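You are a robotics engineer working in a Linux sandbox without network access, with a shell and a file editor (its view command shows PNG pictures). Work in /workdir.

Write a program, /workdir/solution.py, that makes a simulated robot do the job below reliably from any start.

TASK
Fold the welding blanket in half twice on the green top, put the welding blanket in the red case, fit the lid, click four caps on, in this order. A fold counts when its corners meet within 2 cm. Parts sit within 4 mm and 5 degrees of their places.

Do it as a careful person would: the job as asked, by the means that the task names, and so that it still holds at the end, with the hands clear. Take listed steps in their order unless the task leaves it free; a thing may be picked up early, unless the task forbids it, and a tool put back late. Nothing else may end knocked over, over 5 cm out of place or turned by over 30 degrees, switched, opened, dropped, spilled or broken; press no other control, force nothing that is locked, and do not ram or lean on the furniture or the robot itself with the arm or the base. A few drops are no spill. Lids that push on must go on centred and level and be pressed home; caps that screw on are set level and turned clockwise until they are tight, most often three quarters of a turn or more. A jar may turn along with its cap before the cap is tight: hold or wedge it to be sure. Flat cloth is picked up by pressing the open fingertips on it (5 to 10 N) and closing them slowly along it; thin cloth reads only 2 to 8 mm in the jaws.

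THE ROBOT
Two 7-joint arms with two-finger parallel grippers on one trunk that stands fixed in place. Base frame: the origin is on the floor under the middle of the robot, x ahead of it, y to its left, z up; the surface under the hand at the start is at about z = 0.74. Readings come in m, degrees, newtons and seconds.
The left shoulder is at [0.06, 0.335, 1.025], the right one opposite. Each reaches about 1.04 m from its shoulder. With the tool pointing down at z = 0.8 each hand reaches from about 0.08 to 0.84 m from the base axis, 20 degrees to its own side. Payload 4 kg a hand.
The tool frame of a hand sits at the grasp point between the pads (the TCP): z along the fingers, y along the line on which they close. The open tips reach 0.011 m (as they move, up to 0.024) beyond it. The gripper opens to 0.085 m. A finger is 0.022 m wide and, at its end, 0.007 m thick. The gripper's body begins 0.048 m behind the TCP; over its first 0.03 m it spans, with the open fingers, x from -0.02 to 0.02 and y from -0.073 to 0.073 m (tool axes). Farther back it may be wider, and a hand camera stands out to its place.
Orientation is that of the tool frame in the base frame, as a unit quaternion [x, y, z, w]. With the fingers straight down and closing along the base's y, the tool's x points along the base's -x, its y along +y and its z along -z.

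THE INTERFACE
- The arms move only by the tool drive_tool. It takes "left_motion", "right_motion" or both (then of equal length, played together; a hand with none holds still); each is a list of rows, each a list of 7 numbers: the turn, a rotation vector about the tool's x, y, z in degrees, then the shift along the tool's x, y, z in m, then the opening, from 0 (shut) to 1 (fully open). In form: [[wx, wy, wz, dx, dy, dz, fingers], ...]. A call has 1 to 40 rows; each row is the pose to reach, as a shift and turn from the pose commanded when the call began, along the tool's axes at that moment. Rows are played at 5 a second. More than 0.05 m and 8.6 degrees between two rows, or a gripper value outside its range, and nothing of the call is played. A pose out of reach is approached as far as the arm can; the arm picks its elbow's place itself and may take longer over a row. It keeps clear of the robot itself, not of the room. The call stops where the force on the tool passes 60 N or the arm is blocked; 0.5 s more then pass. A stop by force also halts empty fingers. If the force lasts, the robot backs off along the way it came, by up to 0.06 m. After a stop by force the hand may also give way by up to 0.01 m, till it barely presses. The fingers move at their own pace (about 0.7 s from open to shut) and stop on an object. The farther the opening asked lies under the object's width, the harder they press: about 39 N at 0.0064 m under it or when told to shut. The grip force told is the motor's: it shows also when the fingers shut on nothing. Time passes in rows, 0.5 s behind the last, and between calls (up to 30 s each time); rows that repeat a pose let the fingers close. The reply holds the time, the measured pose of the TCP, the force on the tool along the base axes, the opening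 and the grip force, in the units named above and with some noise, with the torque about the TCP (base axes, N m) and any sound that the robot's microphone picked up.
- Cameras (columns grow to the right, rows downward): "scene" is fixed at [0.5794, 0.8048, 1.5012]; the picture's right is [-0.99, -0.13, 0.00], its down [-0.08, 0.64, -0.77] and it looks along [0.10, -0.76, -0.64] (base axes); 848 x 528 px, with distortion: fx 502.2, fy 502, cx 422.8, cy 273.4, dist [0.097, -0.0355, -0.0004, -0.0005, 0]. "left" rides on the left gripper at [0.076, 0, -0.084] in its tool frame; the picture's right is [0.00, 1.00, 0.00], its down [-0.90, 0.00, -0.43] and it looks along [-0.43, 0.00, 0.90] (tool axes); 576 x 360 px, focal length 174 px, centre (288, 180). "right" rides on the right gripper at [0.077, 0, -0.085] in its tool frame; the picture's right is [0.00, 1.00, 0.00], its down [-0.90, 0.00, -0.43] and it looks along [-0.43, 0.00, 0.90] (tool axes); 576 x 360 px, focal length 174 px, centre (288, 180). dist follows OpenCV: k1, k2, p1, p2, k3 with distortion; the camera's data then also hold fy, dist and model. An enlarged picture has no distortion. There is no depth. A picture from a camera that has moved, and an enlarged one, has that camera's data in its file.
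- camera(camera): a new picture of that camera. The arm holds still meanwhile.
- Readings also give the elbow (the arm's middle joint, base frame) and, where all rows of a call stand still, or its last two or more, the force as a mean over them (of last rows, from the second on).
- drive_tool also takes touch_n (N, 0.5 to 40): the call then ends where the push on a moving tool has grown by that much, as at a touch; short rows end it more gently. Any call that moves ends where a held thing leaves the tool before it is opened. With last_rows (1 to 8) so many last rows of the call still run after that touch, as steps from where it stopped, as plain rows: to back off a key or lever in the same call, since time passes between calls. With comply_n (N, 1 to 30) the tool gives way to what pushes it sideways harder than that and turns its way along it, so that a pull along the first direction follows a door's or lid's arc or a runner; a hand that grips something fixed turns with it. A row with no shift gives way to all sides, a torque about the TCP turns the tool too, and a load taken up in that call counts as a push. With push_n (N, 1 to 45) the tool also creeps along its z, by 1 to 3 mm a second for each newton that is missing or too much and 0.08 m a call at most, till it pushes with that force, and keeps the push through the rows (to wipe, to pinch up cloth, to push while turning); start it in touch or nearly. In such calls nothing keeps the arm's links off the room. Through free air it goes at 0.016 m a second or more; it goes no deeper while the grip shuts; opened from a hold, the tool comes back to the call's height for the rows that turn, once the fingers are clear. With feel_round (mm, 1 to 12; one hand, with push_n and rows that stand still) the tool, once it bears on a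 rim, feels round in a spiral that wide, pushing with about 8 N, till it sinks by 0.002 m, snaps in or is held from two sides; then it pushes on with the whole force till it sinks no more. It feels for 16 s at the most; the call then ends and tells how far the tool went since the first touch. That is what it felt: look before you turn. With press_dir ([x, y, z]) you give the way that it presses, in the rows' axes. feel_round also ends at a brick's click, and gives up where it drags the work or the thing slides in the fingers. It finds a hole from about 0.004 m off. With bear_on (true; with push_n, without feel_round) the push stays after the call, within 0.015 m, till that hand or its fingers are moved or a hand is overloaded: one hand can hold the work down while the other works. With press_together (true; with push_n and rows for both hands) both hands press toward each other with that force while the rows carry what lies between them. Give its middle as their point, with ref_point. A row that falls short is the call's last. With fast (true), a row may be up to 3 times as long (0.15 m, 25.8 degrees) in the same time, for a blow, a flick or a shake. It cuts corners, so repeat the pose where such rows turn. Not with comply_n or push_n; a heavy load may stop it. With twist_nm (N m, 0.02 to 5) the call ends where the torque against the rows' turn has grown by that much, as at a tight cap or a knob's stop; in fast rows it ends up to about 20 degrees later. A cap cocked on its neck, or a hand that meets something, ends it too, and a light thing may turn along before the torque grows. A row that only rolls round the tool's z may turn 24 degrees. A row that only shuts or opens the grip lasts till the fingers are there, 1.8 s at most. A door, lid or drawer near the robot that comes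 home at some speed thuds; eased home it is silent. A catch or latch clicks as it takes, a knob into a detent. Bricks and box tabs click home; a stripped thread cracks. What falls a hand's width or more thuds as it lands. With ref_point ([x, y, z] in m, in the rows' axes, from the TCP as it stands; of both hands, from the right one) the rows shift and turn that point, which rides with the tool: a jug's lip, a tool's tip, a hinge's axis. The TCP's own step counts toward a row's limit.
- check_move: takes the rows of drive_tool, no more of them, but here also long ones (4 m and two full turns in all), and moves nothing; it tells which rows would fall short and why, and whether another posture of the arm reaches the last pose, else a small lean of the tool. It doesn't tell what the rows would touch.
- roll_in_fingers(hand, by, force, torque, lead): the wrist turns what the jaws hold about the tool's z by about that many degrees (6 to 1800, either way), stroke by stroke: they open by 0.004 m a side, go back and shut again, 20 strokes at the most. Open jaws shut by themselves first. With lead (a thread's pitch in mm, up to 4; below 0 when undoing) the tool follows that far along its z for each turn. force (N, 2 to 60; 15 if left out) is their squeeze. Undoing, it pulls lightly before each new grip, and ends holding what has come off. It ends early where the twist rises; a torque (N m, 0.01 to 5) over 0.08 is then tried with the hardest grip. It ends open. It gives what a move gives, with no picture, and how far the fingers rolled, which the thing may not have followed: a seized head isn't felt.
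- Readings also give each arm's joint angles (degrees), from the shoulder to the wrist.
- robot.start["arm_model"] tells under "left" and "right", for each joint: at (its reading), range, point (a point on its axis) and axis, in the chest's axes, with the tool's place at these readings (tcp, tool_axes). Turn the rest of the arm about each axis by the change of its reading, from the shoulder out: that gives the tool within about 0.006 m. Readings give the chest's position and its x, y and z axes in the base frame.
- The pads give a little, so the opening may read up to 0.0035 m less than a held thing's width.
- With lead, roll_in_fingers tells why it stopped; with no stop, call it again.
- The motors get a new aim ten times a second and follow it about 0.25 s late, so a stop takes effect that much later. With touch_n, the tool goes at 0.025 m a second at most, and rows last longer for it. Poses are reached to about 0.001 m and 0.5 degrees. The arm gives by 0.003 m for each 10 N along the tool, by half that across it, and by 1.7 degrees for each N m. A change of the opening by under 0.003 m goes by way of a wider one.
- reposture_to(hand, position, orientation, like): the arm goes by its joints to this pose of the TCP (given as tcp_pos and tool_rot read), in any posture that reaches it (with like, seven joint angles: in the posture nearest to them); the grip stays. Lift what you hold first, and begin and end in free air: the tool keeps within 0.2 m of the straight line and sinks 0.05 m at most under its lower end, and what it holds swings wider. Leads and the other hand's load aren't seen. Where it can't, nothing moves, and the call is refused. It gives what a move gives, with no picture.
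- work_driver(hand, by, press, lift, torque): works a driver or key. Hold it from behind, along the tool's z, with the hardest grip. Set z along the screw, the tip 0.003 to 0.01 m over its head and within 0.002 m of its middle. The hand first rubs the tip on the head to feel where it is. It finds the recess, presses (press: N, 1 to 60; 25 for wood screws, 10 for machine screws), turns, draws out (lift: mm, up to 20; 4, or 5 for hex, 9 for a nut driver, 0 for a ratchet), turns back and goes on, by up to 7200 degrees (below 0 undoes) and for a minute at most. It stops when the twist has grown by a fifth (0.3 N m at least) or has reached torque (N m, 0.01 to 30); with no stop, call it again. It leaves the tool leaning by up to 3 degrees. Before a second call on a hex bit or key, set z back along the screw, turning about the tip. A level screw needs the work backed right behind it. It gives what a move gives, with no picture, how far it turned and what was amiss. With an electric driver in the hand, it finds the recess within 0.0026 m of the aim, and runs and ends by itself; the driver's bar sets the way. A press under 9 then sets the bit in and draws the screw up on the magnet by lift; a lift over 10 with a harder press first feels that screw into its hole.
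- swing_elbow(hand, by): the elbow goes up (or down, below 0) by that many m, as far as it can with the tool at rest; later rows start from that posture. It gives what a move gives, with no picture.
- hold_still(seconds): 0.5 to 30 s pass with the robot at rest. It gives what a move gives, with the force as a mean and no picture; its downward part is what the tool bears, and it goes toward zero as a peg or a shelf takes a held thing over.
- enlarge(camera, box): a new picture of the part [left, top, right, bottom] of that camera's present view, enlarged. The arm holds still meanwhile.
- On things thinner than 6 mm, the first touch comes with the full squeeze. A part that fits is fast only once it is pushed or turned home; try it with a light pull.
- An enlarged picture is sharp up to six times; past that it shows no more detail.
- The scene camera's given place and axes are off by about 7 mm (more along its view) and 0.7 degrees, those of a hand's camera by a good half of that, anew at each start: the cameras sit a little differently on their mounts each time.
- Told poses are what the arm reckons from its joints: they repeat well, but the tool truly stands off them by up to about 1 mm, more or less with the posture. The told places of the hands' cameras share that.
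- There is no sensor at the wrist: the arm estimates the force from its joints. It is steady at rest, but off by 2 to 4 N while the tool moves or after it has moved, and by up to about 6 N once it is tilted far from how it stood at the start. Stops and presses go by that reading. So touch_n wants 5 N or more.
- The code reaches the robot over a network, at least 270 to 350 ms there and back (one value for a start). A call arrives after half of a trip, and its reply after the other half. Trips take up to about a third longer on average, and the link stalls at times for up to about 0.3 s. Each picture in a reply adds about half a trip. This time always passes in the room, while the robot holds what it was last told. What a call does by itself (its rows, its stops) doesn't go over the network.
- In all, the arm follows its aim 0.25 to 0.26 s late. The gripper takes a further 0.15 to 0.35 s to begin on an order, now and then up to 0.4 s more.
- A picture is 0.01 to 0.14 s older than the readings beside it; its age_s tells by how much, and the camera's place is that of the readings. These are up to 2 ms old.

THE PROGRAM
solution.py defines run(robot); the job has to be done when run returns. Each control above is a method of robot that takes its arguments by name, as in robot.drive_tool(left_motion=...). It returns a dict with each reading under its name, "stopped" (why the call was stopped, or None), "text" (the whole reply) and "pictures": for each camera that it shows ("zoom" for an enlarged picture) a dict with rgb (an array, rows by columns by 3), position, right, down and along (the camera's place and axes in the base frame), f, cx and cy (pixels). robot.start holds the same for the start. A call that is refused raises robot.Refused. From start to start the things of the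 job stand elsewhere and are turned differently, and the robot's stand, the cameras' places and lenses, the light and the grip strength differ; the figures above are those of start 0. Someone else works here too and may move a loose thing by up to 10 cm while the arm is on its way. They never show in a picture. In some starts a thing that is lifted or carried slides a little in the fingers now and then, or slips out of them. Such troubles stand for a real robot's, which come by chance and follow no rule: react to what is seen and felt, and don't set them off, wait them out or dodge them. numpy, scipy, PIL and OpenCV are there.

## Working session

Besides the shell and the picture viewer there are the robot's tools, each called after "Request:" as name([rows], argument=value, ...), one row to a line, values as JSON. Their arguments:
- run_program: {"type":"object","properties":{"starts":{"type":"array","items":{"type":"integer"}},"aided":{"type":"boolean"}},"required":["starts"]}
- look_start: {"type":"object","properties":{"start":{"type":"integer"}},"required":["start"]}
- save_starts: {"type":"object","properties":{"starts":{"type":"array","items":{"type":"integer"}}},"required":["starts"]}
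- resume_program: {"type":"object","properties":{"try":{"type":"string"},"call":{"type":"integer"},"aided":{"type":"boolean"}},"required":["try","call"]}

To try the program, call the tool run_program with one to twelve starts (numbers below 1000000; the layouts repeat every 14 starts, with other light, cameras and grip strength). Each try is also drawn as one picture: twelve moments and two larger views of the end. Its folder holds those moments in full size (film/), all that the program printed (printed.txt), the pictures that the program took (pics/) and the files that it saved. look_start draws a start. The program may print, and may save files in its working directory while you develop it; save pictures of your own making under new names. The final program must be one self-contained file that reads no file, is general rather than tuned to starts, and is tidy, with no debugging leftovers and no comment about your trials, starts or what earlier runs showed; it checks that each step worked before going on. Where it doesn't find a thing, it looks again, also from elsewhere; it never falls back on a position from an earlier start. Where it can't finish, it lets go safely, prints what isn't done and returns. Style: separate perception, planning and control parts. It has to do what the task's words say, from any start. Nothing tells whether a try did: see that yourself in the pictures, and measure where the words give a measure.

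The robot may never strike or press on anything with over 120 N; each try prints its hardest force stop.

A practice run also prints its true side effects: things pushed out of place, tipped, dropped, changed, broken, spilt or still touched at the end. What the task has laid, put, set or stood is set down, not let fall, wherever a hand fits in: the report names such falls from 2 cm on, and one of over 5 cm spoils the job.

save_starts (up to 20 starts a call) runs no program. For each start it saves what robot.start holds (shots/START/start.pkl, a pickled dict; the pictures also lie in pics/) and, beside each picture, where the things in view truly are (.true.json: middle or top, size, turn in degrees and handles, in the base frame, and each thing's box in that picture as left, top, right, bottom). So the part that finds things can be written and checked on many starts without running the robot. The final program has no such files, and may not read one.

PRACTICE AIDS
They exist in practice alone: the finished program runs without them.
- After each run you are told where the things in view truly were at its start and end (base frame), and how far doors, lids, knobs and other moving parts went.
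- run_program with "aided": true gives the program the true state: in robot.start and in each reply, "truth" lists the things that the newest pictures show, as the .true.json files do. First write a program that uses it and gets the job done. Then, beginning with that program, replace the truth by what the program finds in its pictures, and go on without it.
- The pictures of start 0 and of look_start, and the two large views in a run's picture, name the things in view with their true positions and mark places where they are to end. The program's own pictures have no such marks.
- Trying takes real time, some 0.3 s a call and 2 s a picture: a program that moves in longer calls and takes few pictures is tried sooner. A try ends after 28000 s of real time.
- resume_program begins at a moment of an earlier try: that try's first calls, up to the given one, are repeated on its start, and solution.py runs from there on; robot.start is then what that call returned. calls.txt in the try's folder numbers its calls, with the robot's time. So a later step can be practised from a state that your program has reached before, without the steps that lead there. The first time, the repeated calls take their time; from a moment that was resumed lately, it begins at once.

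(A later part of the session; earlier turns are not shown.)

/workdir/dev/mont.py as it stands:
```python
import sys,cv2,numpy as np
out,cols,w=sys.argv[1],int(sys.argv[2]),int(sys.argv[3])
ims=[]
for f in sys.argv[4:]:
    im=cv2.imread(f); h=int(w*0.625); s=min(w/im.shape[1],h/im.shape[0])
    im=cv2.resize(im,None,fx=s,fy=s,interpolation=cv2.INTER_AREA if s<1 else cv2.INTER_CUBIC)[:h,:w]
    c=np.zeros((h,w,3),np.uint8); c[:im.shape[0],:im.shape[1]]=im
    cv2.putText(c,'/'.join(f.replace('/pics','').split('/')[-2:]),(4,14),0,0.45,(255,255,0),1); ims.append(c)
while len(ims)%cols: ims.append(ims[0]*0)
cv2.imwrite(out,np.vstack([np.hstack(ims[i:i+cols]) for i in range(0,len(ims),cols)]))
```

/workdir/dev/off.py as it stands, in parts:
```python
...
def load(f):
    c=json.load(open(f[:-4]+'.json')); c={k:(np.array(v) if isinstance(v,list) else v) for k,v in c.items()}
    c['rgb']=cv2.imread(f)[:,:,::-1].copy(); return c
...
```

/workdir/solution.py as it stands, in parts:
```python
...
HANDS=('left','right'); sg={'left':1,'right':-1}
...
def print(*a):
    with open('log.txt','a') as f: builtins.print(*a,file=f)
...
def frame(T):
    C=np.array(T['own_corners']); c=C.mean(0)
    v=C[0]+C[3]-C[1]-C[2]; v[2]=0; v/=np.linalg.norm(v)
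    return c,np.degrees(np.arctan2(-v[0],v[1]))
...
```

View /tmp/m.png

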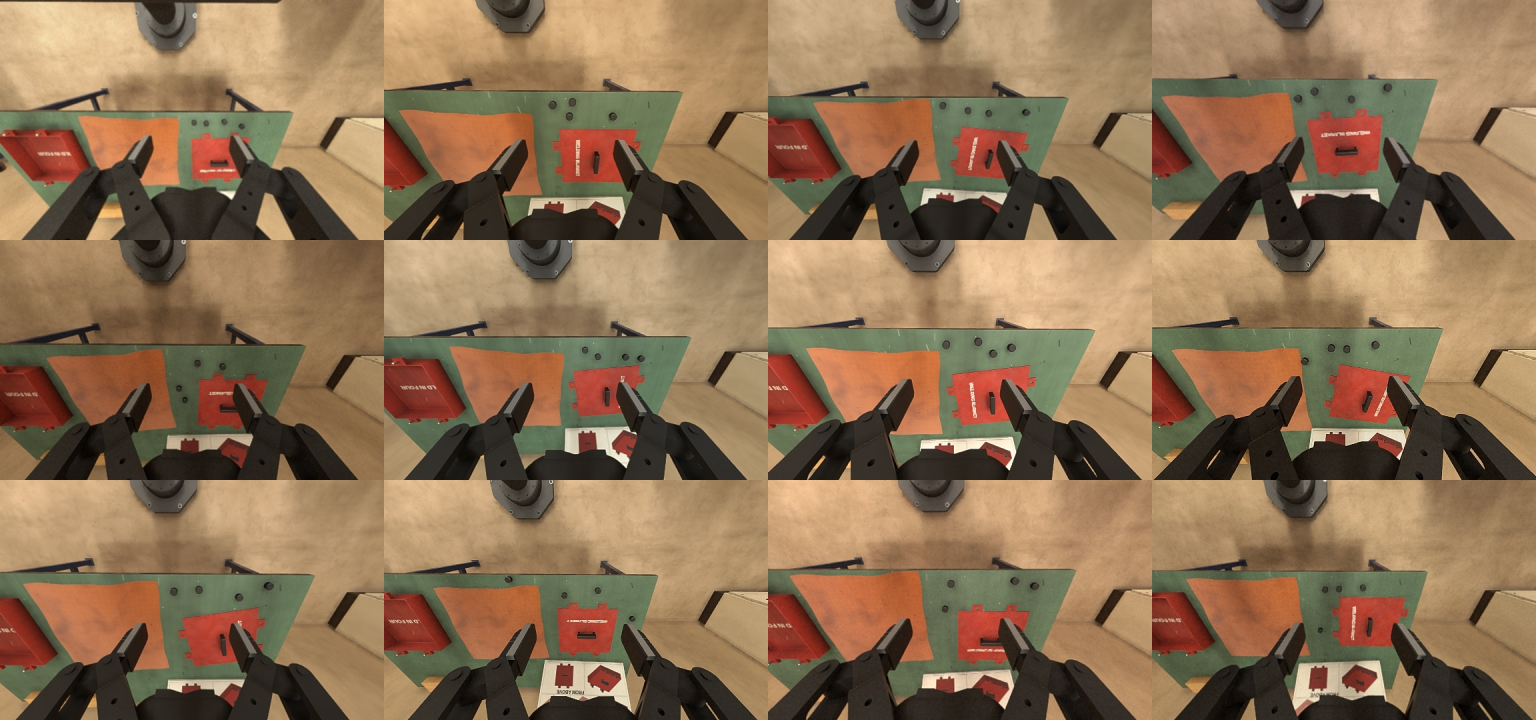

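```bash
mkdir -p /workdir/src; cd /workdir; cat > src/a_geometry.py <<'E'
"""Fold the welding blanket twice, lay it in the red case, fit the lid and click four caps on.

The file has five parts: geometry, perception, planning, control, and the job that joins them.
Lengths are in metres, angles in degrees, places in the robot's base frame.
"""
from collections import namedtuple

import cv2
import numpy as np
from scipy import ndimage
from scipy.optimize import least_squares
from scipy.spatial import cKDTree
from scipy.spatial.transform import Rotation

# ======================================================================================
# Geometry
# ======================================================================================

LEFT, RIGHT = HANDS = ("left", "right")
SIDE = {LEFT: 1, RIGHT: -1}
UP = np.array([0.0, 0.0, 1.0])
SHOULDER = {hand: np.array([0.06, 0.335 * SIDE[hand], 1.025]) for hand in HANDS}
UPPER_ARM, FOREARM, WRIST_TO_TIP = 0.4208, 0.3143, 0.3325
TCP_TO_TIP = 0.023
FULL_OPENING = 0.085
TABLE_Z = 0.74

# A hand's pose: where its shut fingertips are, its orientation and its opening (None keeps it).
Pose = namedtuple("Pose", "tip rot opening", defaults=[None])


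def vec(*numbers):
    return np.array(numbers, float)


def at_height(point, z):
    return vec(point[0], point[1], z)


def length(vector):
    return np.linalg.norm(vector, axis=-1)


def wrap(angle, period=360):
    return (angle + period / 2) % period - period / 2


def bearing(vector):
    return np.degrees(np.arctan2(vector[1], vector[0]))


def spin(points, angle):
    """Plane points turned anticlockwise about the origin."""
    cos, sin = np.cos(np.radians(angle)), np.sin(np.radians(angle))
    return np.asarray(points, float) @ np.array([[cos, sin], [-sin, cos]])


def about(axis, angle):
    return Rotation.from_euler(axis, angle, degrees=True)


def tilt(heading, lean):
    """The turn that leans downward fingers toward a heading."""
    return about("z", heading) * about("y", -lean) * about("z", -heading)


def aim(heading, lean=0.0, roll=0.0):
    """Fingers down and the camera toward the heading; then leaned that way, then rolled."""
    return about("z", heading) * about("y", -lean) * about("x", 180) * about("z", roll)


def shifted(pose, shift):
    return pose._replace(tip=pose.tip + shift)


def raised(pose, height):
    return shifted(pose, height * UP)


def azimuth(hand, point):
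    return bearing(point[:2] - SHOULDER[hand][:2])


def reaches(hand, pose, spare=0.01):
    wrist = pose.tip - pose.rot.apply([0, 0, WRIST_TO_TIP])
    return length(wrist - SHOULDER[hand]) < UPPER_ARM + FOREARM - spare


def within_reach(hand, pose):
    """The pose, leaned away from the shoulder no more than reaching it needs."""
    for lean in range(60):
        leaned = pose._replace(rot=tilt(azimuth(hand, pose.tip), lean) * pose.rot)
        if reaches(hand, leaned):
            break
    return leaned


def joint_angles(hand, pose, wrist_bend):
    """An elbow-up posture for the pose, with the wrist bent down (1) or up (-1)."""
    mirror = np.diag([1.0, SIDE[hand], 1.0])
    axes = mirror @ pose.rot.as_matrix() @ mirror
    span = mirror @ pose.tip - WRIST_TO_TIP * axes[:, 2] - SHOULDER[LEFT]
    reach = min(length(span), UPPER_ARM + FOREARM - 0.001)
    ahead = span / length(span)
    above = (UP - ahead * ahead[2]) / length(UP - ahead * ahead[2])
    aside = Rotation.from_rotvec(-15 * ahead, degrees=True).apply(above)
    cos = (UPPER_ARM ** 2 + reach ** 2 - FOREARM ** 2) / (2 * UPPER_ARM * reach)
    upper = cos * ahead + np.sqrt(1 - cos ** 2) * aside
    fore = (reach * ahead - UPPER_ARM * upper) / FOREARM
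    hinge = np.cross(upper, fore) / length(np.cross(upper, fore))
    upper_axes, fore_axes = (np.stack([np.cross(hinge, z), hinge, z], 1) for z in (upper, fore))
    j1, j2, j3 = Rotation.from_matrix(upper_axes).as_euler("ZYZ", degrees=True)
    j5, j6, j7 = Rotation.from_matrix(fore_axes.T @ axes).as_euler("ZYZ", degrees=True)
    wrist = (j5, j6, j7 + 180) if wrist_bend > 0 else (j5 + 180, -j6, j7)
    return [float(wrap(angle)) for angle in (-j1, j2, j3, np.degrees(np.arccos(upper @ fore)), *wrist)]


def lean_and_heading(hand, pose):
    """An orientation as a lean (rotation vector) and a heading that the last joint can roll to."""
    fingers = pose.rot.apply([0, 0, 1])
    axis = np.cross(-UP, fingers)
    lean = axis * np.arctan2(length(axis), -fingers[2]) / max(length(axis), 1e-9)
    heading = bearing((Rotation.from_rotvec(-lean) * pose.rot).apply([1, 0, 0]))
    neutral = azimuth(hand, pose.tip) - 10 * SIDE[hand]
    return lean, neutral + wrap(heading - neutral)


def wrist_roll(hand, point, heading):
    """How far the last joint is from the middle of its range, the fingers pointing down."""
    return abs(wrap(heading - azimuth(hand, point) + 10 * SIDE[hand]))


E
cat > src/d_control.py <<'E'
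# ======================================================================================
# Control
# ======================================================================================

class Trouble(Exception):
    """A step did not go as planned."""


class Slipped(Trouble):
    """What a hand held has left its fingers."""


class Arms:
    """Moves the hands along poses in the base frame and keeps the newest readings."""

    def __init__(self, robot):
        self.robot = robot
        self.reply = robot.start
        self.told = {hand: self.measured(hand)._replace(opening=min(1.0, self.width(hand) / FULL_OPENING))
                     for hand in HANDS}

    def measured(self, hand):
        rot = Rotation.from_quat(self.reply[hand + "_tool_rot"])
        return Pose(vec(*self.reply[hand + "_tcp_pos"]) + rot.apply([0, 0, TCP_TO_TIP]), rot)

    def width(self, hand):
        return self.reply[hand + "_gripper_width"]

    def force(self, hand):
        return vec(*self.reply[hand + "_ft_force"])

    def heard(self, sound):
        return sound in self.reply["text"]

    def picture(self, hand):
        return self.robot.camera(camera=hand)["pictures"][hand]

    def move(self, paths, step=0.04, turn=8.0, **options):
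        """Leads each hand through its poses; the hands pass corresponding poses together."""
        rows = {hand: [] for hand in paths}
        last = dict(self.told)
        for goals in zip(*paths.values()):
            legs = {hand: (last[hand], goal if goal.opening is not None
                           else goal._replace(opening=last[hand].opening))
                    for hand, goal in zip(paths, goals)}
            count = max(max(length(b.tip - a.tip) / step, np.degrees((a.rot.inv() * b.rot).magnitude()) / turn)
                        for a, b in legs.values())
            for hand, (a, b) in legs.items():
                swing = (a.rot.inv() * b.rot).as_rotvec()
                for part in np.linspace(0, 1, max(1, int(np.ceil(count - 1e-6))) + 1)[1:]:
                    rows[hand].append(Pose(a.tip + part * (b.tip - a.tip), a.rot * Rotation.from_rotvec(part * swing),
                                           a.opening + part * (b.opening - a.opening)))
                last[hand] = b
        for first in range(0, len(next(iter(rows.values()))), 40):
            self._play({hand: poses[first:first + 40] for hand, poses in rows.items()}, options)
            if self.reply["stopped"]:
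                break

    def _play(self, rows, options):
        motions = {hand + "_motion": [self._row(self.told[hand], pose) for pose in poses]
                   for hand, poses in rows.items()}
        self.reply = self.robot.drive_tool(**motions, **options)
        stop = self.reply["stopped"] or ""
        short = "out of reach" in self.reply["text"]
        for hand, poses in rows.items():
            self.told[hand] = poses[-1]
            if stop or short or "push_n" in options or "comply_n" in options:
                self.told[hand] = self.measured(hand)._replace(opening=poses[-1].opening)
        if "left the tool" in stop:
            raise Slipped("the load slipped from the fingers")
        if stop and not ("touch_n" in options and "changed by as much" in stop):
            raise Trouble("the arm was stopped: " + stop)
        if short and any(length(self.told[hand].tip - poses[-1].tip) > 0.004 for hand, poses in rows.items()):
            raise Trouble("a pose was out of reach")

    @staticmethod
    def _tcp(pose):
        return pose.tip - pose.rot.apply([0, 0, TCP_TO_TIP])

    def _row(self, start, pose):
        back = start.rot.inv()
        shift = back.apply(self._tcp(pose) - self._tcp(start))
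        turn = (back * pose.rot).as_rotvec(degrees=True)
        return [float(number) for number in (*turn, *shift, np.clip(pose.opening, 0, 1))]

    def shift(self, hand, by, **options):
        self.move({hand: [shifted(self.told[hand], by)]}, **options)

    def touch(self, hand, pose, force=6, step=0.002):
        """Goes slowly toward the pose and tells whether something was met on the way."""
        self.move({hand: [pose]}, step=step, touch_n=force)
        return bool(self.reply["stopped"])

    def press(self, hand, force, rows=4, **options):
        down = self.told[hand].rot.inv().apply(-UP)
        self.move({hand: [self.told[hand]] * rows}, push_n=force, press_dir=down.tolist(), **options)

    def set_fingers(self, hands, opening):
        self.move({hand: [self.told[hand]._replace(opening=opening)] * 2 for hand in hands})

    def wrist_bend(self, hand):
        return 1 if self.reply[hand + "_joint angles"][5] > 0 else -1

    def reposture(self, hand, pose, wrist_bend):
        self.reply = self.robot.reposture_to(hand=hand, position=self._tcp(pose).tolist(),
                                             orientation=pose.rot.as_quat().tolist(),
                                             like=joint_angles(hand, pose, wrist_bend))
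        arrived = not self.reply["stopped"]
        self.told[hand] = (pose if arrived else self.measured(hand))._replace(opening=self.told[hand].opening)
        if not arrived:
            raise Trouble("the arm was stopped: " + self.reply["stopped"])

    def travel(self, hand, goal, height=CRUISE_Z, **options):
        self.move({hand: plan_travel(hand, self.told[hand], goal, height)}, **options)


E
cat > src/c_planning.py <<'E'
# ======================================================================================
# Planning
# ======================================================================================

CRUISE_Z = TABLE_Z + 0.13


def plan_travel(hand, start, goal, height):
    """Up to the height, across and down again, rolling the way that the last joint allows."""
    first, last = (at_height(pose.tip, max(pose.tip[2], height)) for pose in (start, goal))
    (lean0, heading0), (lean1, heading1) = lean_and_heading(hand, start), lean_and_heading(hand, goal)
    swing = np.hypot(heading1 - heading0, np.degrees(length(lean1 - lean0)))
    path = []
    for part in np.linspace(0, 1, 2 + int(max(length(last - first) / 0.038, swing / 7.5))):
        rot = Rotation.from_rotvec(lean0 + part * (lean1 - lean0)) * aim(heading0 + part * (heading1 - heading0))
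        path.append(within_reach(hand, Pose(first + part * (last - first), rot, goal.opening if part else None)))
    return path + [goal]


def plan_look(hand, target, distance, heading=None, lean=20):
    """A pose from which the hand's camera has the target in the free part of its view."""
    outward = azimuth(hand, target)
    for extra in range(0, 50, 2):
        rot = tilt(outward, lean + extra) * aim(outward if heading is None else heading)
        camera = target - distance * rot.apply([-0.25, 0, 0.97])
        pose = Pose(camera + rot.apply([-0.076, 0, 0.107]), rot)
        if reaches(hand, pose):
            break
    return pose


E
cat > dev/hook.py <<'E'


# ---- development hooks
import builtins, time as _time, pickle as _pickle, sys as _sys
np.set_printoptions(precision=4, suppress=True, linewidth=200)
def log(*a):
    with open('log.txt','a') as f: builtins.print(*a,file=f)
_T0=_time.time()
class _Spy:
    def __init__(s,r): s.r=r; s.start=r.start; s.Refused=r.Refused; s.truth=r.start.get('truth'); s.n=0; s.k=0
    def __getattr__(s,name):
        def call(**kw):
            f=_sys._getframe(1); names=[]
            while f:
                if f.f_code.co_name not in('_play','move','call','run','<module>','_run_code','_run_module_code','run_path','_run_module_as_main','<dictcomp>','<listcomp>','attempt','<lambda>','work'): names.append(f.f_code.co_name)
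                f=f.f_back
            who='<'.join(names[:3])
            try: L=getattr(s.r,name)(**kw)
            except s.r.Refused as e: log('REFUSED',who,e); raise
            s.n+=1
            if L.get('truth'): s.truth=L['truth']
            if name in('camera','enlarge'): log(f"{s.n} [{who}] {name} {kw['camera']}"); return L
            extra=[l for l in L['text'].splitlines() if not l.startswith(('left_','right_','chest','time','left joints','right joints'))]
            hs=[h for h in HANDS if h+'_motion' in kw or kw.get('hand')==h]
            def st(h):
                tip=np.array(L[h+'_tcp_pos'])+Rotation.from_quat(L[h+'_tool_rot']).apply([0,0,.023])
                return f"{h[0]} {tip} F{L[h+'_ft_force']} w{L[h+'_gripper_width']} g{L[h+'_grasp_force']:.0f} J{[int(j) for j in L[h+'_joint angles']]}"
            log(f"{s.n} [{who}] t={L['time']} r={_time.time()-_T0:.0f}",' | '.join(map(st,hs)),*(['!!',extra] if extra else []))
            return L
        return call
def true(name):
    t=SPY.truth; t=t['things'] if isinstance(t,dict) else t
    return [x for x in t or [] if x['name']==name]
_run=run
def run(robot):
    global SPY
    SPY=_Spy(robot); _run(SPY)
E
cat > dev/e17.py <<'E'
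def run(robot):
    A=Arms(robot)
    def scene(): robot.camera(camera='scene')
    c=vec(*true('welding blanket')[0]['centre']); lid=true('case lid')[0]; caps=[vec(*t['centre']) for t in true('black cap')]
    cs=vec(*true('blanket case')[0]['top']); yt=cs[1]+.385
    park={h:Pose(vec(.45,yt+SIDE[h]*.42,.98),aim(0,15)) for h in HANDS}
    A.set_fingers(HANDS,0)
    A.travel(RIGHT,park[RIGHT])
    for h in HANDS:
        s=SIDE[h]
        for t,d,hd,ln in[(c,.36,-s*125,15),(c,.38,None,20),(c+[0,s*.05,0],.34,s*75,15),(c+[-.15,s*.15,0],.19,s*80,5),(c+[-.15,s*.15,0],.19,-s*100,5)]:
            A.travel(h,plan_look(h,t,d,hd,ln),0); A.picture(h)
        A.travel(h,park[h])
    h=LEFT
    A.travel(h,plan_look(h,vec(.7,yt+.4,.74),.38)); A.picture(h)
    lc=vec(*lid['centre']); yaw=lid['yaw']
    opts=[(max(wrist_roll(h,lc,yaw+k),wrist_roll(h,vec(.72,yt),-90+k)),k) for k in(0,180)]; k=min(opts)[1]; log(opts)
    A.travel(h,plan_look(h,at_height(lc,.74),.28,yaw+k,5)._replace(opening=.6)); A.picture(h)
    lid=true('case lid')[0]; log(lid); lc=vec(*lid['centre']); yaw=lid['yaw']
    robot.enlarge(camera=h,box=[188,60,388,210])
    G=within_reach(h,Pose(at_height(lc,.752),aim(yaw+k),.6))
    A.travel(h,raised(G,.05),0); A.picture(h); log(true('case lid'))
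    A.move({h:[G]},step=.015); A.set_fingers([h],0); A.shift(h,.03*UP,step=.01); A.picture(h); log(true('case lid'))
    P=Pose(vec(.72,yt,.752),about('z',-90-yaw)*G.rot)
    A.travel(h,raised(P,.008),.78,step=.03); A.touch(h,raised(P,-.005)); A.set_fingers([h],.6); A.travel(h,park[h])
    h=RIGHT
    A.travel(h,plan_look(h,at_height(cs,.79),.28,90,5)._replace(opening=.6)); A.picture(h); log(true('red case'))
    robot.enlarge(camera=h,box=[178,60,398,210])
    A.travel(h,plan_look(h,vec(.72,yt,.74),.28,90,5)); A.picture(h)
    lid=true('case lid')[0]; log(lid); lc=vec(*lid['centre']); yaw=lid['yaw']
    G=Pose(at_height(lc,.753),aim(yaw+180),.6)
    A.travel(h,raised(G,.05),0); A.move({h:[G]},step=.015); A.set_fingers([h],0)
    P=Pose(at_height(cs,.802),aim(90))
    A.travel(h,raised(P,.025),.835,step=.03); A.picture(h); log(true('case lid'))
    A.touch(h,raised(P,-.01)); A.picture(h); log(true('case lid'))
    A.press(h,12,feel_round=5); A.picture(h); log(true('case lid'),true('red case'))
    A.set_fingers([h],.6); A.travel(h,plan_look(h,at_height(cs,.79),.28)._replace(opening=.5)); A.picture(h); log(true('case lid'),true('red case'))
    for sx,sy in((1,-1),(-1,1)):
        p=cs+[sx*.14,sy*.06,.09]
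        A.travel(h,Pose(p,aim(azimuth(h,p),21))); A.picture(h); robot.enlarge(camera=h,box=[208,120,368,220])
E
cat > dev/mk.sh <<'E'
#!/bin/bash
# dev/mk.sh [extra files...]: builds solution.py
cd /workdir; cat src/*.py "$@" > solution.py; python3 -m py_compile solution.py; rm -rf __pycache__
E
chmod +x dev/mk.sh; dev/mk.sh dev/e17.py dev/hook.py
```

```text
(no output)
```

Request:
run_program(starts=[12,1], aided=true)

```text
start 12: the program crashed; ended at 84 s after 36 calls; force stops 0; side effects: blanket lid is still touched; picture: runs/027_start12/film.png
truly, at the start (base frame, m): welding blanket middle [0.767, -0.128, 0.741], its own corners [[0.558, 0.073, 0.741], [0.571, -0.329, 0.741], [0.969, -0.322, 0.741], [0.956, 0.079, 0.741]], 100% lying open; green top top [0.87, -0.1, 0.74], turned -90.0 degrees; blanket case top [0.715, -0.485, 0.744], turned -90.0 degrees; case lid middle [0.774, 0.3, 0.758], turned -90.0 degrees; black cap middle [0.547, 0.131, 0.748], turned -64.0 degrees; black cap middle [0.671, 0.117, 0.748], turned 170.0 degrees; black cap middle [0.567, 0.279, 0.748], turned -137.0 degrees; black cap middle [0.585, 0.427, 0.748], turned 105.0 degrees
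truly, at the end (base frame, m): welding blanket middle [0.762, -0.135, 0.741], its own corners [[0.548, 0.032, 0.741], [0.572, -0.33, 0.741], [0.969, -0.319, 0.741], [0.936, 0.081, 0.741]], 98% lying open; green top top [0.87, -0.1, 0.74], turned -90.0 degrees; blanket case top [0.715, -0.485, 0.744], turned -90.0 degrees; case lid middle [0.716, -0.097, 0.78], turned -90.0 degrees; black cap middle [0.547, 0.131, 0.748], turned -64.0 degrees; black cap middle [0.671, 0.118, 0.748], turned 170.0 degrees; black cap middle [0.567, 0.279, 0.748], turned -137.0 degrees; black cap middle [0.585, 0.427, 0.748], turned 105.0 degrees; red case middle [0.715, -0.485, 0.773], turned -90.0 degrees
Traceback (most recent call last):
  File "solution.py", line 356, in run
    SPY=_Spy(robot); _run(SPY)
                     ~~~~^^^^^
  File "solution.py", line 304, in run
    A.travel(h,raised(P,.008),.78,step=.03); A.touch(h,raised(P,-.005)); A.set_fingers([h],.6); A.travel(h,park[h])
    ~~~~~~~~^^^^^^^^^^^^^^^^^^^^^^^^^^^^^^^
  File "solution.py", line 277, in travel
    self.move({hand: plan_travel(hand, self.told[hand], goal, height)}, **options)
    ~~~~~~~~~^^^^^^^^^^^^^^^^^^^^^^^^^^^^^^^^^^^^^^^^^^^^^^^^^^^^^^^^^^^^^^^^^^^^^
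  File "solution.py", line 218, in move
    self._play({hand: poses[first:first + 40] for hand, poses in rows.items()}, options)
    ~~~~~~~~~~^^^^^^^^^^^^^^^^^^^^^^^^^^^^^^^^^^^^^^^^^^^^^^^^^^^^^^^^^^^^^^^^^^^^^^^^^^
  File "solution.py", line 237, in _play
    raise Trouble("a pose was out of reach")
<run_path>.Trouble: a pose was out of reach

start 1: the program crashed; ended at 110 s after 47 calls; force stops 0; side effects: none; picture: runs/027_start1/film.png
truly, at the start (base frame, m): welding blanket middle [0.775, 0.091, 0.741], its own corners [[0.578, 0.303, 0.741], [0.569, -0.099, 0.741], [0.966, -0.114, 0.741], [0.975, 0.287, 0.741]], 100% lying open; green top top [0.87, 0.1, 0.74], turned -90.0 degrees; blanket case top [0.715, -0.285, 0.744], turned -90.0 degrees; case lid middle [0.76, 0.515, 0.758], turned 0.0 degrees; black cap middle [0.538, 0.43, 0.748], turned -79.0 degrees; black cap middle [0.583, 0.421, 0.748], turned 61.0 degrees; black cap middle [0.583, 0.555, 0.748], turned -127.0 degrees; black cap middle [0.547, 0.373, 0.748], turned 109.0 degrees
truly, at the end (base frame, m): welding blanket middle [0.775, 0.091, 0.741], its own corners [[0.578, 0.303, 0.741], [0.569, -0.099, 0.741], [0.966, -0.114, 0.741], [0.975, 0.287, 0.741]], 100% lying open; green top top [0.87, 0.1, 0.74], turned -90.0 degrees; blanket case top [0.715, -0.285, 0.744], turned -90.0 degrees; case lid middle [0.721, 0.1, 0.759], turned -90.0 degrees; black cap middle [0.538, 0.43, 0.748], turned -79.0 degrees; black cap middle [0.583, 0.421, 0.748], turned 61.0 degrees; black cap middle [0.583, 0.555, 0.748], turned -127.0 degrees; black cap middle [0.547, 0.373, 0.748], turned 109.0 degrees; red case middle [0.715, -0.285, 0.773], turned -90.0 degrees
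Traceback (most recent call last):
  File "solution.py", line 356, in run
    SPY=_Spy(robot); _run(SPY)
                     ~~~~^^^^^
  File "solution.py", line 311, in run
    A.travel(h,raised(G,.05),0); A.move({h:[G]},step=.015); A.set_fingers([h],0)
                                 ~~~~~~^^^^^^^^^^^^^^^^^^^
  File "solution.py", line 218, in move
    self._play({hand: poses[first:first + 40] for hand, poses in rows.items()}, options)
    ~~~~~~~~~~^^^^^^^^^^^^^^^^^^^^^^^^^^^^^^^^^^^^^^^^^^^^^^^^^^^^^^^^^^^^^^^^^^^^^^^^^^
  File "solution.py", line 237, in _play
    raise Trouble("a pose was out of reach")
<run_path>.Trouble: a pose was out of reach
```

```bash
cd /workdir; cat > dev/l.sh <<'E'
#!/bin/bash
for d in "$@"; do echo "== $d"; grep -E "${P:-.}" $d/log.txt | sed -E 's/, /,/g; s/([^0-9])0\./\1\./g; s/ +/ /g; s/\[ /[/g; s/ \]/]/g; s/the force on the tool changed by as much[^]]*/touch/; s/out of reach,approached as far as the arm can/OOR/' | cut -c1-${W:-230}; done
E
chmod +x dev/l.sh; dev/l.sh runs/027_start12 | grep -v camera
```

```text
== runs/027_start12
1 [set_fingers] t=2.1 r=1 l [.4346 .1495 1.0435] F[.5,.0,.9] w.0 g21 J[-3,19,-41,84,12,81,142] | r [.424 -.1807 1.0547] F[.1,-.1,-.6] w.0 g15 J[-14,16,-48,86,12,82,144]
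2 [travel] t=8.3 r=5 r [.4499 -.52 .98] F[.5,.1,.9] w.0 g15 J[-39,10,-8,105,-8,51,35]
3 [travel] t=11.5 r=8 l [.6926 -.0967 .9694] F[.1,.4,-.4] w.0 g20 J[28,55,-22,32,20,74,84]
5 [travel] t=15.8 r=12 l [.7075 -.0882 .9938] F[.4,.1,.5] w.0 g20 J[30,55,-9,27,8,77,-2]
7 [travel] t=20.4 r=16 l [.7198 -.0401 .9559] F[1.2,.9,-.9] w.0 g20 J[30,57,4,26,-4,80,-102]
9 [travel] t=23.1 r=19 l [.6062 -.0029 .8192] F[.2,.2,.2] w.0 g20 J[33,51,4,65,-3,58,-109]
11 [travel] t=29.7 r=25 l [.6159 .0534 .8177] F[.8,.5,-.4] w.0 g20 J[9,54,-37,68,34,62,52]
13 [travel] t=34.5 r=30 l [.4497 .3203 .9806] F[.8,1.0,-.1] w.0 g20 J[-18,4,-21,113,3,48,-4]
14 [travel] t=39.1 r=34 r [.6987 -.1335 .9737] F[.2,.3,-1.7] w.0 g15 J[2,44,-34,57,27,69,92]
16 [travel] t=43.8 r=39 r [.698 -.1476 .9927] F[2.5,2.1,.2] w.0 g14 J[10,35,-10,66,7,58,-4]
18 [travel] t=48.0 r=42 r [.7132 -.1994 .9561] F[.0,.2,.7] w.0 g15 J[15,40,8,62,-7,62,-82]
20 [travel] t=50.8 r=45 r [.6049 -.2501 .8178] F[2.5,-.3,.4] w.0 g15 J[14,40,9,87,-8,46,-81]
22 [travel] t=57.6 r=51 r [.6148 -.3071 .8179] F[.8,.9,2.5] w.0 g15 J[-18,47,-37,85,33,53,72]
24 [travel] t=62.3 r=56 r [.4496 -.5205 .9804] F[1.6,.5,-1.4] w.0 g15 J[-52,11,-24,104,-3,51,31]
25 [travel] t=64.7 r=58 l [.6287 .3037 .9929] F[-.5,.4,-.2] w.0 g20 J[-12,24,-21,87,12,50,-9]
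[(np.float64(77.19362974821175),0),(np.float64(133.3885135761115),180)]
27 [travel] t=68.8 r=61 l [.7596 .3064 .9037] F[-.2,.4,-.4] w.0516 g0 J[-6,61,-33,33,29,85,78]
{'name': 'case lid','centre': [.774,.3,.758],'size': [.256,.308,.036],'yaw': -90.0,'tilt': 0,'foot_top_z': [.74,.776],'handles': [[.774,.3,.767]]}
29 [] enlarge left
30 [travel] t=71.7 r=65 l [.7738 .3 .8019] F[1.0,.6,.1] w.0516 g0 J[-2,73,-31,21,29,87,81]
[{'name': 'case lid','centre': [.774,.3,.758],'size': [.256,.308,.036],'yaw': -90.0,'tilt': 0,'foot_top_z': [.74,.776],'handles': [[.774,.3,.767]]}]
32 [] t=73.8 r=68 l [.7739 .3 .7519] F[.0,.2,-.1] w.0516 g0 J[-3,76,-30,25,29,81,80]
33 [set_fingers] t=75.8 r=70 l [.7737 .3003 .7521] F[.6,.4,-.3] w.0159 g25 J[-3,76,-30,25,29,81,80]
34 [shift] t=77.3 r=71 l [.7737 .2993 .7822] F[-.3,.7,-2.5] w.0159 g25 J[-2,75,-30,21,29,86,81]
[{'name': 'case lid','centre': [.774,.3,.788],'size': [.256,.308,.036],'yaw': -90.0,'tilt': 0,'foot_top_z': [.769,.807],'handles': [[.774,.3,.797]]}]
36 [travel] t=83.9 r=84 l [.7171 -.0983 .7741] F[-.2,-.1,-2.2] w.0159 g25 J[32,83,-28,2,28,85,56] !! ['left hand OOR: row 24 (row 24: joint 4 at its end (1 is at the shoulder); short by .005 m and 3.0 degrees)']
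```

```bash
cd /workdir; p=runs/027_start1/pics; ls $p/*.png | xargs -n1 basename | tr '\n' ' '; python3 dev/mont.py /tmp/m.png 4 384 $(ls $p/*.png | tail -n +4 | head -20)
```

```text
000_left.png 000_right.png 000_scene.png 007_left.png 010_left.png 012_left.png 015_left.png 018_left.png 022_right.png 024_right.png 027_right.png 029_right.png 032_right.png 036_left.png 038_left.png 039_zoom.png 042_left.png 047_left.png 055_right.png 056_zoom.png 059_right.png 
```

View /tmp/m.png

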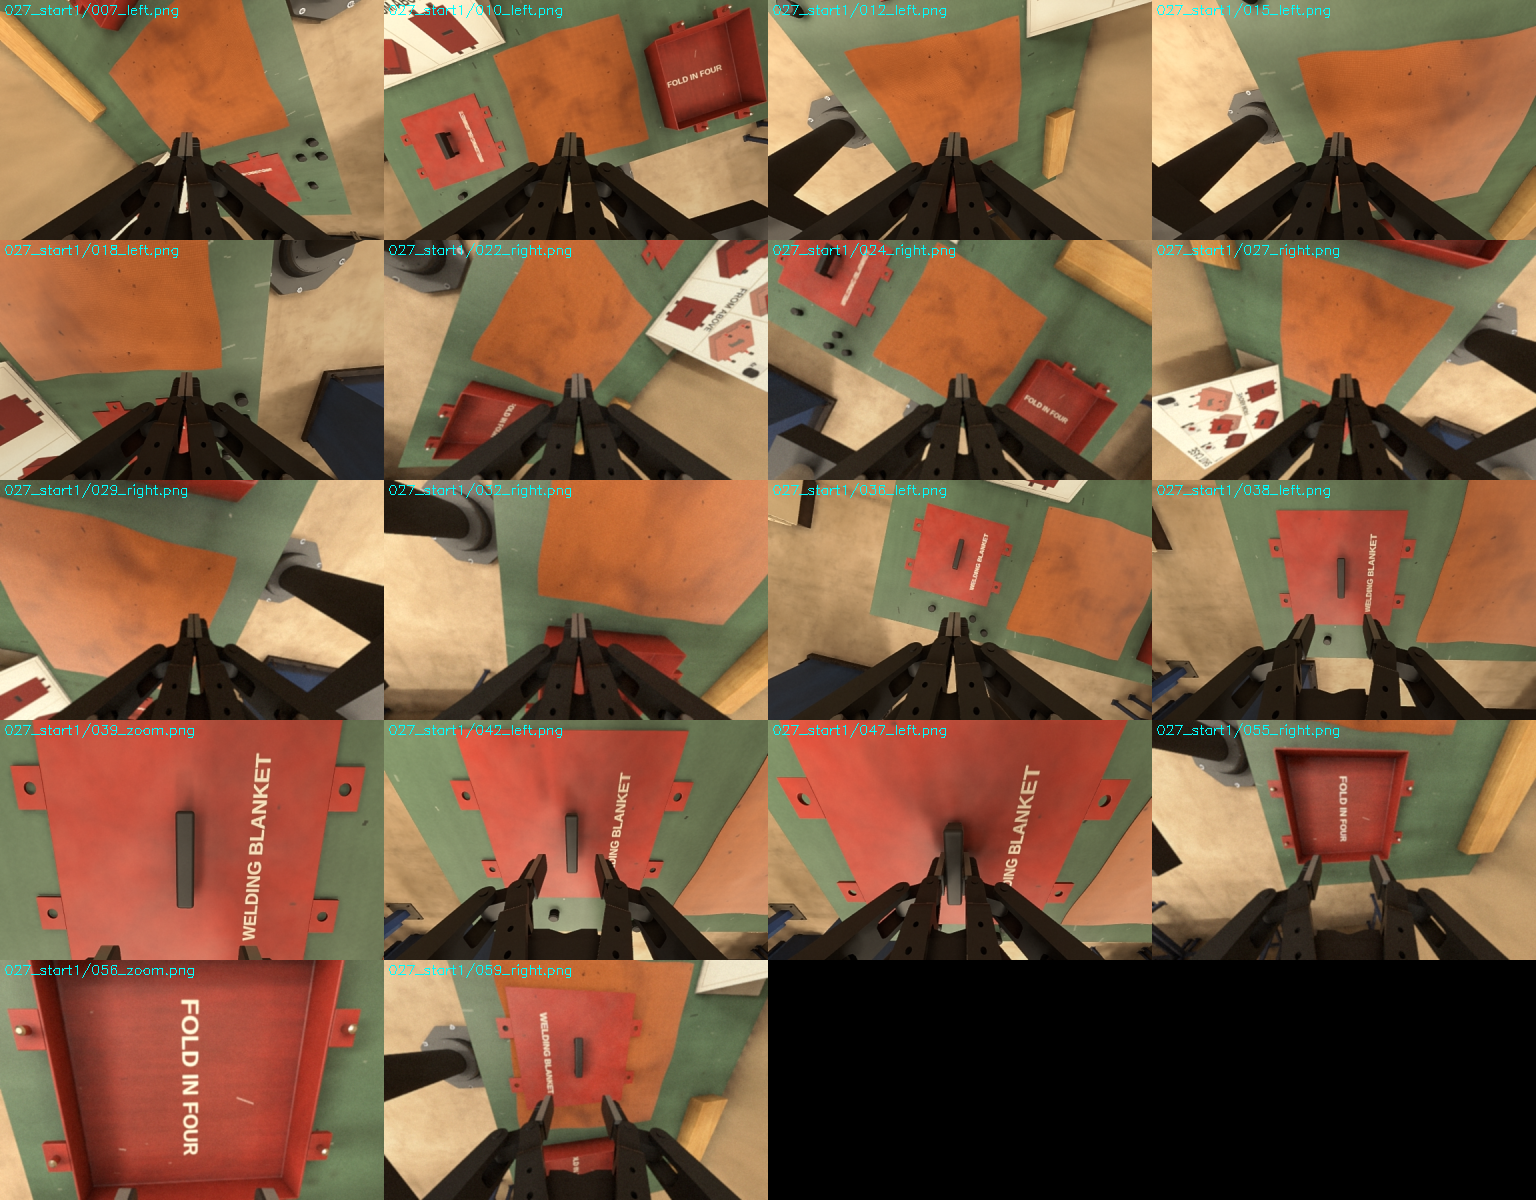

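```bash
cd /workdir; cat > src/b_perception.py <<'E'
# ======================================================================================
# Perception
# ======================================================================================

CLOTH_Z = TABLE_Z + 0.001


class View:
    """A hand camera's picture, sorted by colour, with the camera's place corrected for its mount."""

    def __init__(self, picture, hand_pose, finger_gap, mount=np.zeros(6)):
        self.rgb = np.asarray(picture["rgb"], np.float32)
        self.focal, self.middle = picture["f"], vec(picture["cx"], picture["cy"]) - 0.5
        self.told_origin = vec(*picture["position"])
        self.told_axes = np.array([picture[axis] for axis in ("right", "down", "along")], float).T
        self.correct(mount)
        self.clear = self._beside_fingers(hand_pose, finger_gap)
        smooth = cv2.GaussianBlur(self.rgb, (0, 0), 0.8) + 4
        self.light = smooth.max(2)
        self.redness = np.log(smooth[..., 0] / smooth[..., 1])
        self.yellowness = np.log(smooth[..., 1] / smooth[..., 2])
        self.green = self.clear & (self.redness < 0.02) & (self.yellowness > 0.1) & (self.light > 40)
        self.red = self.clear & (self.redness > 0.42) & (self.yellowness < 0.5 * self.redness)
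        self.orange = self.clear & (self.redness > 0.3) & ~self.red & (self.light > 60)

    def correct(self, mount):
        """Takes the mount's error: a turn and a shift, both in the camera's axes."""
        self.axes = self.told_axes @ Rotation.from_rotvec(mount[:3]).as_matrix()
        self.origin = self.told_origin + self.told_axes @ mount[3:]

    def _beside_fingers(self, pose, gap):
        half = gap / 2
        flank = np.array([[0.011, half + 0.008, 0.001], [0.013, half + 0.011, -0.03],
                          [0.019, 0.8 * half + 0.044, -0.04], [0.02, 0.4 * half + 0.066, -0.08], [0.02, 0.08, -0.12]])
        outline = self.pixels(pose.tip + pose.rot.apply(np.vstack([flank, flank[::-1] * [1, -1, 1]])))
        hand = cv2.fillPoly(np.zeros(self.rgb.shape[:2], np.uint8), [np.round(outline).astype(np.int32)], 1)
        return cv2.dilate(hand, np.ones((9, 9), np.uint8)) == 0

    def pixels(self, points):
        local = (np.asarray(points) - self.origin) @ self.axes
        return local[..., :2] / np.maximum(local[..., 2:], 1e-3) * self.focal + self.middle

    def on_plane(self, pixels, z):
        """The x and y at which the pixels' rays pass the height z."""
        flat = (np.asarray(pixels, float) - self.middle) / self.focal
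        rays = flat @ self.axes[:, :2].T + self.axes[:, 2]
        return self.origin[:2] + rays[..., :2] * (z - self.origin[2]) / np.minimum(rays[..., 2:], -1e-3)

    def plane_map(self, z):
        rows, columns = np.indices(self.rgb.shape[:2])
        return self.on_plane(np.stack([columns, rows], -1), z)

    def at(self, image, places, z):
        """The image's values at places (x, y) of the height z; zero outside the picture."""
        places = np.asarray(places, float)
        return sample(image, self.pixels(np.concatenate([places, np.full_like(places[..., :1], z)], -1)))

    def border(self, inside, outside):
        """Pixels, to a fraction, where one region borders on another, and the way out at each."""
        contours, _ = cv2.findContours(inside.astype(np.uint8), cv2.RETR_LIST, cv2.CHAIN_APPROX_NONE)
        pixels = np.vstack([np.zeros((0, 2)), *[contour[:, 0] for contour in contours]])
        soft = cv2.GaussianBlur(inside.astype(np.float32), (0, 0), 1.5)
        out = -np.stack([sample(slope, pixels) for slope in np.gradient(soft)[::-1]], -1)
        out /= length(out)[:, None] + 1e-9
        real = (sample(outside, pixels + 4 * out) > 0.5) & (sample(inside, pixels - 2 * out) > 0.5)
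        pixels, out = pixels[real], out[real]
        steps = np.arange(-2.25, 3.5, 0.5)
        line = pixels[:, None] + steps[:, None] * out[:, None]
        colours = np.stack([sample(self.rgb[..., channel], line) for channel in range(3)], -1)
        colours -= colours[:, -1:].copy()
        share = (colours * colours[:, :1]).sum(2) / ((colours[:, :1] ** 2).sum(2) + 1e-6)
        return pixels + (0.5 * share.clip(0, 1).sum(1, keepdims=True) - 2.5) * out, out

    def outline(self, inside, outside, z):
        """The border of a flat region at the height z, as places and outward directions."""
        pixels, out = self.border(inside, outside)
        places = self.on_plane(pixels, z)
        normals = spin(self.on_plane(pixels + spin(out, 90), z) - places, 90)
        return places, normals / (length(normals)[:, None] + 1e-12)


def sample(image, pixels):
    return ndimage.map_coordinates(np.asarray(image, np.float32), [pixels[..., 1], pixels[..., 0]], order=1)


def largest_part(mask):
    labels, count = ndimage.label(ndimage.binary_opening(mask))
    return labels == 1 + np.argmax(np.bincount(labels.ravel())[1:]) if count else np.zeros_like(mask)


def on_table(view):
    """The part of the picture that the green top spans."""
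    labels, _ = ndimage.label(ndimage.binary_opening(view.green, iterations=2))
    sizes = np.bincount(labels.ravel())
    patches = (labels > 0) & (sizes[labels] > 300)
    span = np.zeros(patches.shape, np.uint8)
    if patches.any():
        cv2.fillConvexPoly(span, cv2.convexHull(cv2.findNonZero(patches.astype(np.uint8))), 1)
    return span > 0


def calibrate(views):
    """The mount error of each hand's camera: the one that makes all its views of the flat
    blanket agree on the outline. Also gives the disagreement that is left."""
    shots = [(hand, view, *view.border(largest_part(view.orange & on_table(view)), view.green))
             for hand in HANDS for view in views[hand]]
    shots = [(HANDS.index(hand), view, pixels[::2], out[::2]) for hand, view, pixels, out in shots if len(pixels) > 50]

    def outlines(mounts):
        for index, view, _, _ in shots:
            view.correct(mounts[6 * index:6 * index + 6])
        return [view.on_plane(pixels, CLOTH_Z) for _, view, pixels, _ in shots]

    def gaps(mounts, first, second, normals):
        places = np.vstack(outlines(mounts))
        return np.concatenate([((places[first] - places[second]) * normals[second]).sum(1), 0.3 * mounts])

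    mounts = np.zeros(12)
    for radius in (0.025, 0.008, 0.004):
        places = outlines(mounts)
        offsets = np.cumsum([0] + [len(part) for part in places])
        normals = np.vstack([spin(view.on_plane(pixels + spin(out, 90), CLOTH_Z) - part, 90)
                             for (_, view, pixels, out), part in zip(shots, places)])
        normals /= length(normals)[:, None]
        pairs = []
        for j in range(1, len(shots)):
            distance, nearest = cKDTree(places[j]).query(np.vstack(places[:j]))
            alike = (distance < radius) & ((normals[:offsets[j]] * normals[offsets[j] + nearest]).sum(1) > 0.9)
            pairs.append([np.flatnonzero(alike), offsets[j] + nearest[alike]])
        fit = least_squares(gaps, mounts, loss="soft_l1", f_scale=radius / 8, x_scale=0.004,
                            args=(*np.hstack(pairs), normals))
        mounts = fit.x
    places = outlines(mounts)
    misfit = max(np.percentile(cKDTree(np.vstack(places[:i] + places[i + 1:])).query(part)[0], 80)
                 for i, part in enumerate(places))
    return dict(zip(HANDS, mounts.reshape(2, 6))), misfit


E
cat > dev/o.py <<'E'
import glob,json,pickle,time,os
for f in sorted(glob.glob('/workdir/src/*.py')): exec(compile(open(f).read(),f,'exec'))
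np.set_printoptions(precision=4, suppress=True, linewidth=200)
def loadv(f,gap=0,mount=np.zeros(6)):
    c=json.load(open(f[:-4]+'.json')); c['rgb']=cv2.imread(f)[:,:,::-1].copy()
    A=np.array([c[a] for a in('right','down','along')]).T
    s=np.sin(np.radians(25.5)); k=np.cos(np.radians(25.5))
    R=Rotation.from_matrix(A@np.array([[0,1,0],[-k,0,-s],[-s,0,k]]))
    return View(c,Pose(np.array(c['position'])+R.apply([-.076,0,.107]),R),gap,mount)
def ortho(v,x0,x1,y0,y1,z,s=.001):
    X,Y=np.meshgrid(np.arange(x1,x0,-s),np.arange(y1,y0,-s),indexing='ij')
    u=v.pixels(np.stack([X,Y,X*0+z],-1)).astype(np.float32)
    return cv2.remap(v.rgb,u[...,0],u[...,1],cv2.INTER_CUBIC).clip(0,255).astype(np.uint8)[:,:,::-1].copy()
def mont(ims,cols,out='/tmp/m.png'):
    ims=list(ims)
    while len(ims)%cols: ims.append(ims[0]*0)
    cv2.imwrite(out,np.vstack([np.hstack(ims[i:i+cols]) for i in range(0,len(ims),cols)]))
def masks(v):
    im=v.rgb[:,:,::-1]*.6
    im[v.green]+=[0,70,0]; im[v.red]+=[90,0,90]; im[v.orange]+=[0,90,90]; im[~v.clear]+=[80,0,0]
    return im.clip(0,255).astype(np.uint8)
E
cat > /tmp/t.py <<'E'
exec(open('/workdir/dev/o.py').read())
ims=[]
for r,C in(('027_start1',[[0.578, 0.303], [0.569, -0.099], [0.966, -0.114], [0.975, 0.287]]),('027_start12',[[0.558, 0.073], [0.571, -0.329], [0.969, -0.322], [0.956, 0.079]])):
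    V={h:[loadv(f) for f in sorted(glob.glob(f'runs/{r}/pics/*_{h}.png'))[1:6]] for h in HANDS}
    for sub in([0,2,3],[0,1,2,4],[0,1,2,3,4]):
        t=time.time(); M,mis=calibrate({h:[V[h][i] for i in sub] for h in HANDS}); print(M,mis,time.time()-t)
    pickle.dump(M,open(f'/tmp/{r}.pkl','wb'))
    P=np.vstack([v.outline(largest_part(v.orange&on_table(v)),v.green,CLOTH_Z)[0] for h in HANDS for v in V[h]])
    C=np.array(C)
    for c in C:
        Q=P[length(P-c)<.03]-c; im=np.zeros((300,300,3),np.uint8)
        for q in Q: cv2.circle(im,(int(150-q[1]*5000),int(150-q[0]*5000)),0,(255,255,255))
        cv2.circle(im,(150,150),5,(0,0,255)); ims.append(im)
mont(ims,4,'/tmp/a.png')
mont([cv2.resize(masks(v),(400,250)) for v in V['left'][:3]+V['right'][1:4]],3,'/tmp/b.png')
cv2.imwrite('/tmp/m.png',np.vstack([cv2.imread('/tmp/a.png'),cv2.imread('/tmp/b.png')]))
E
python3 /tmp/t.py
```

```text
{'left': array([ 0.004 ,  0.0033, -0.0021,  0.0051,  0.0017,  0.0058]), 'right': array([-0.0064,  0.0049,  0.0007, -0.002 , -0.0006,  0.0036])} 0.0009859006357174867 0.12103700637817383
{'left': array([ 0.0044,  0.0033, -0.0028,  0.0052,  0.002 ,  0.0058]), 'right': array([-0.0051,  0.0066,  0.001 , -0.0028, -0.0001,  0.0037])} 0.0008482536822517817 0.189652681350708
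{'left': array([ 0.0044,  0.0033, -0.0029,  0.0052,  0.002 ,  0.0058]), 'right': array([-0.0056,  0.0055,  0.001 , -0.0023, -0.0002,  0.0035])} 0.0007556363658968917 0.23087573051452637
{'left': array([-0.0028,  0.0076, -0.0013,  0.0001, -0.0006, -0.0036]), 'right': array([ 0.0019,  0.0068,  0.0023,  0.0018, -0.0015, -0.0037])} 0.001153157832588487 0.12004733085632324
{'left': array([-0.0016,  0.0104, -0.0001, -0.0014, -0.0006, -0.0037]), 'right': array([ 0.0029,  0.0063,  0.0023,  0.0017, -0.0007, -0.0039])} 0.0010512961870293872 0.1615281105041504
{'left': array([-0.0015,  0.0086,  0.0008, -0.0007, -0.0005, -0.0033]), 'right': array([ 0.0022,  0.0063,  0.0037,  0.0017, -0.0012, -0.0035])} 0.0009981481765244098 0.22591543197631836
```

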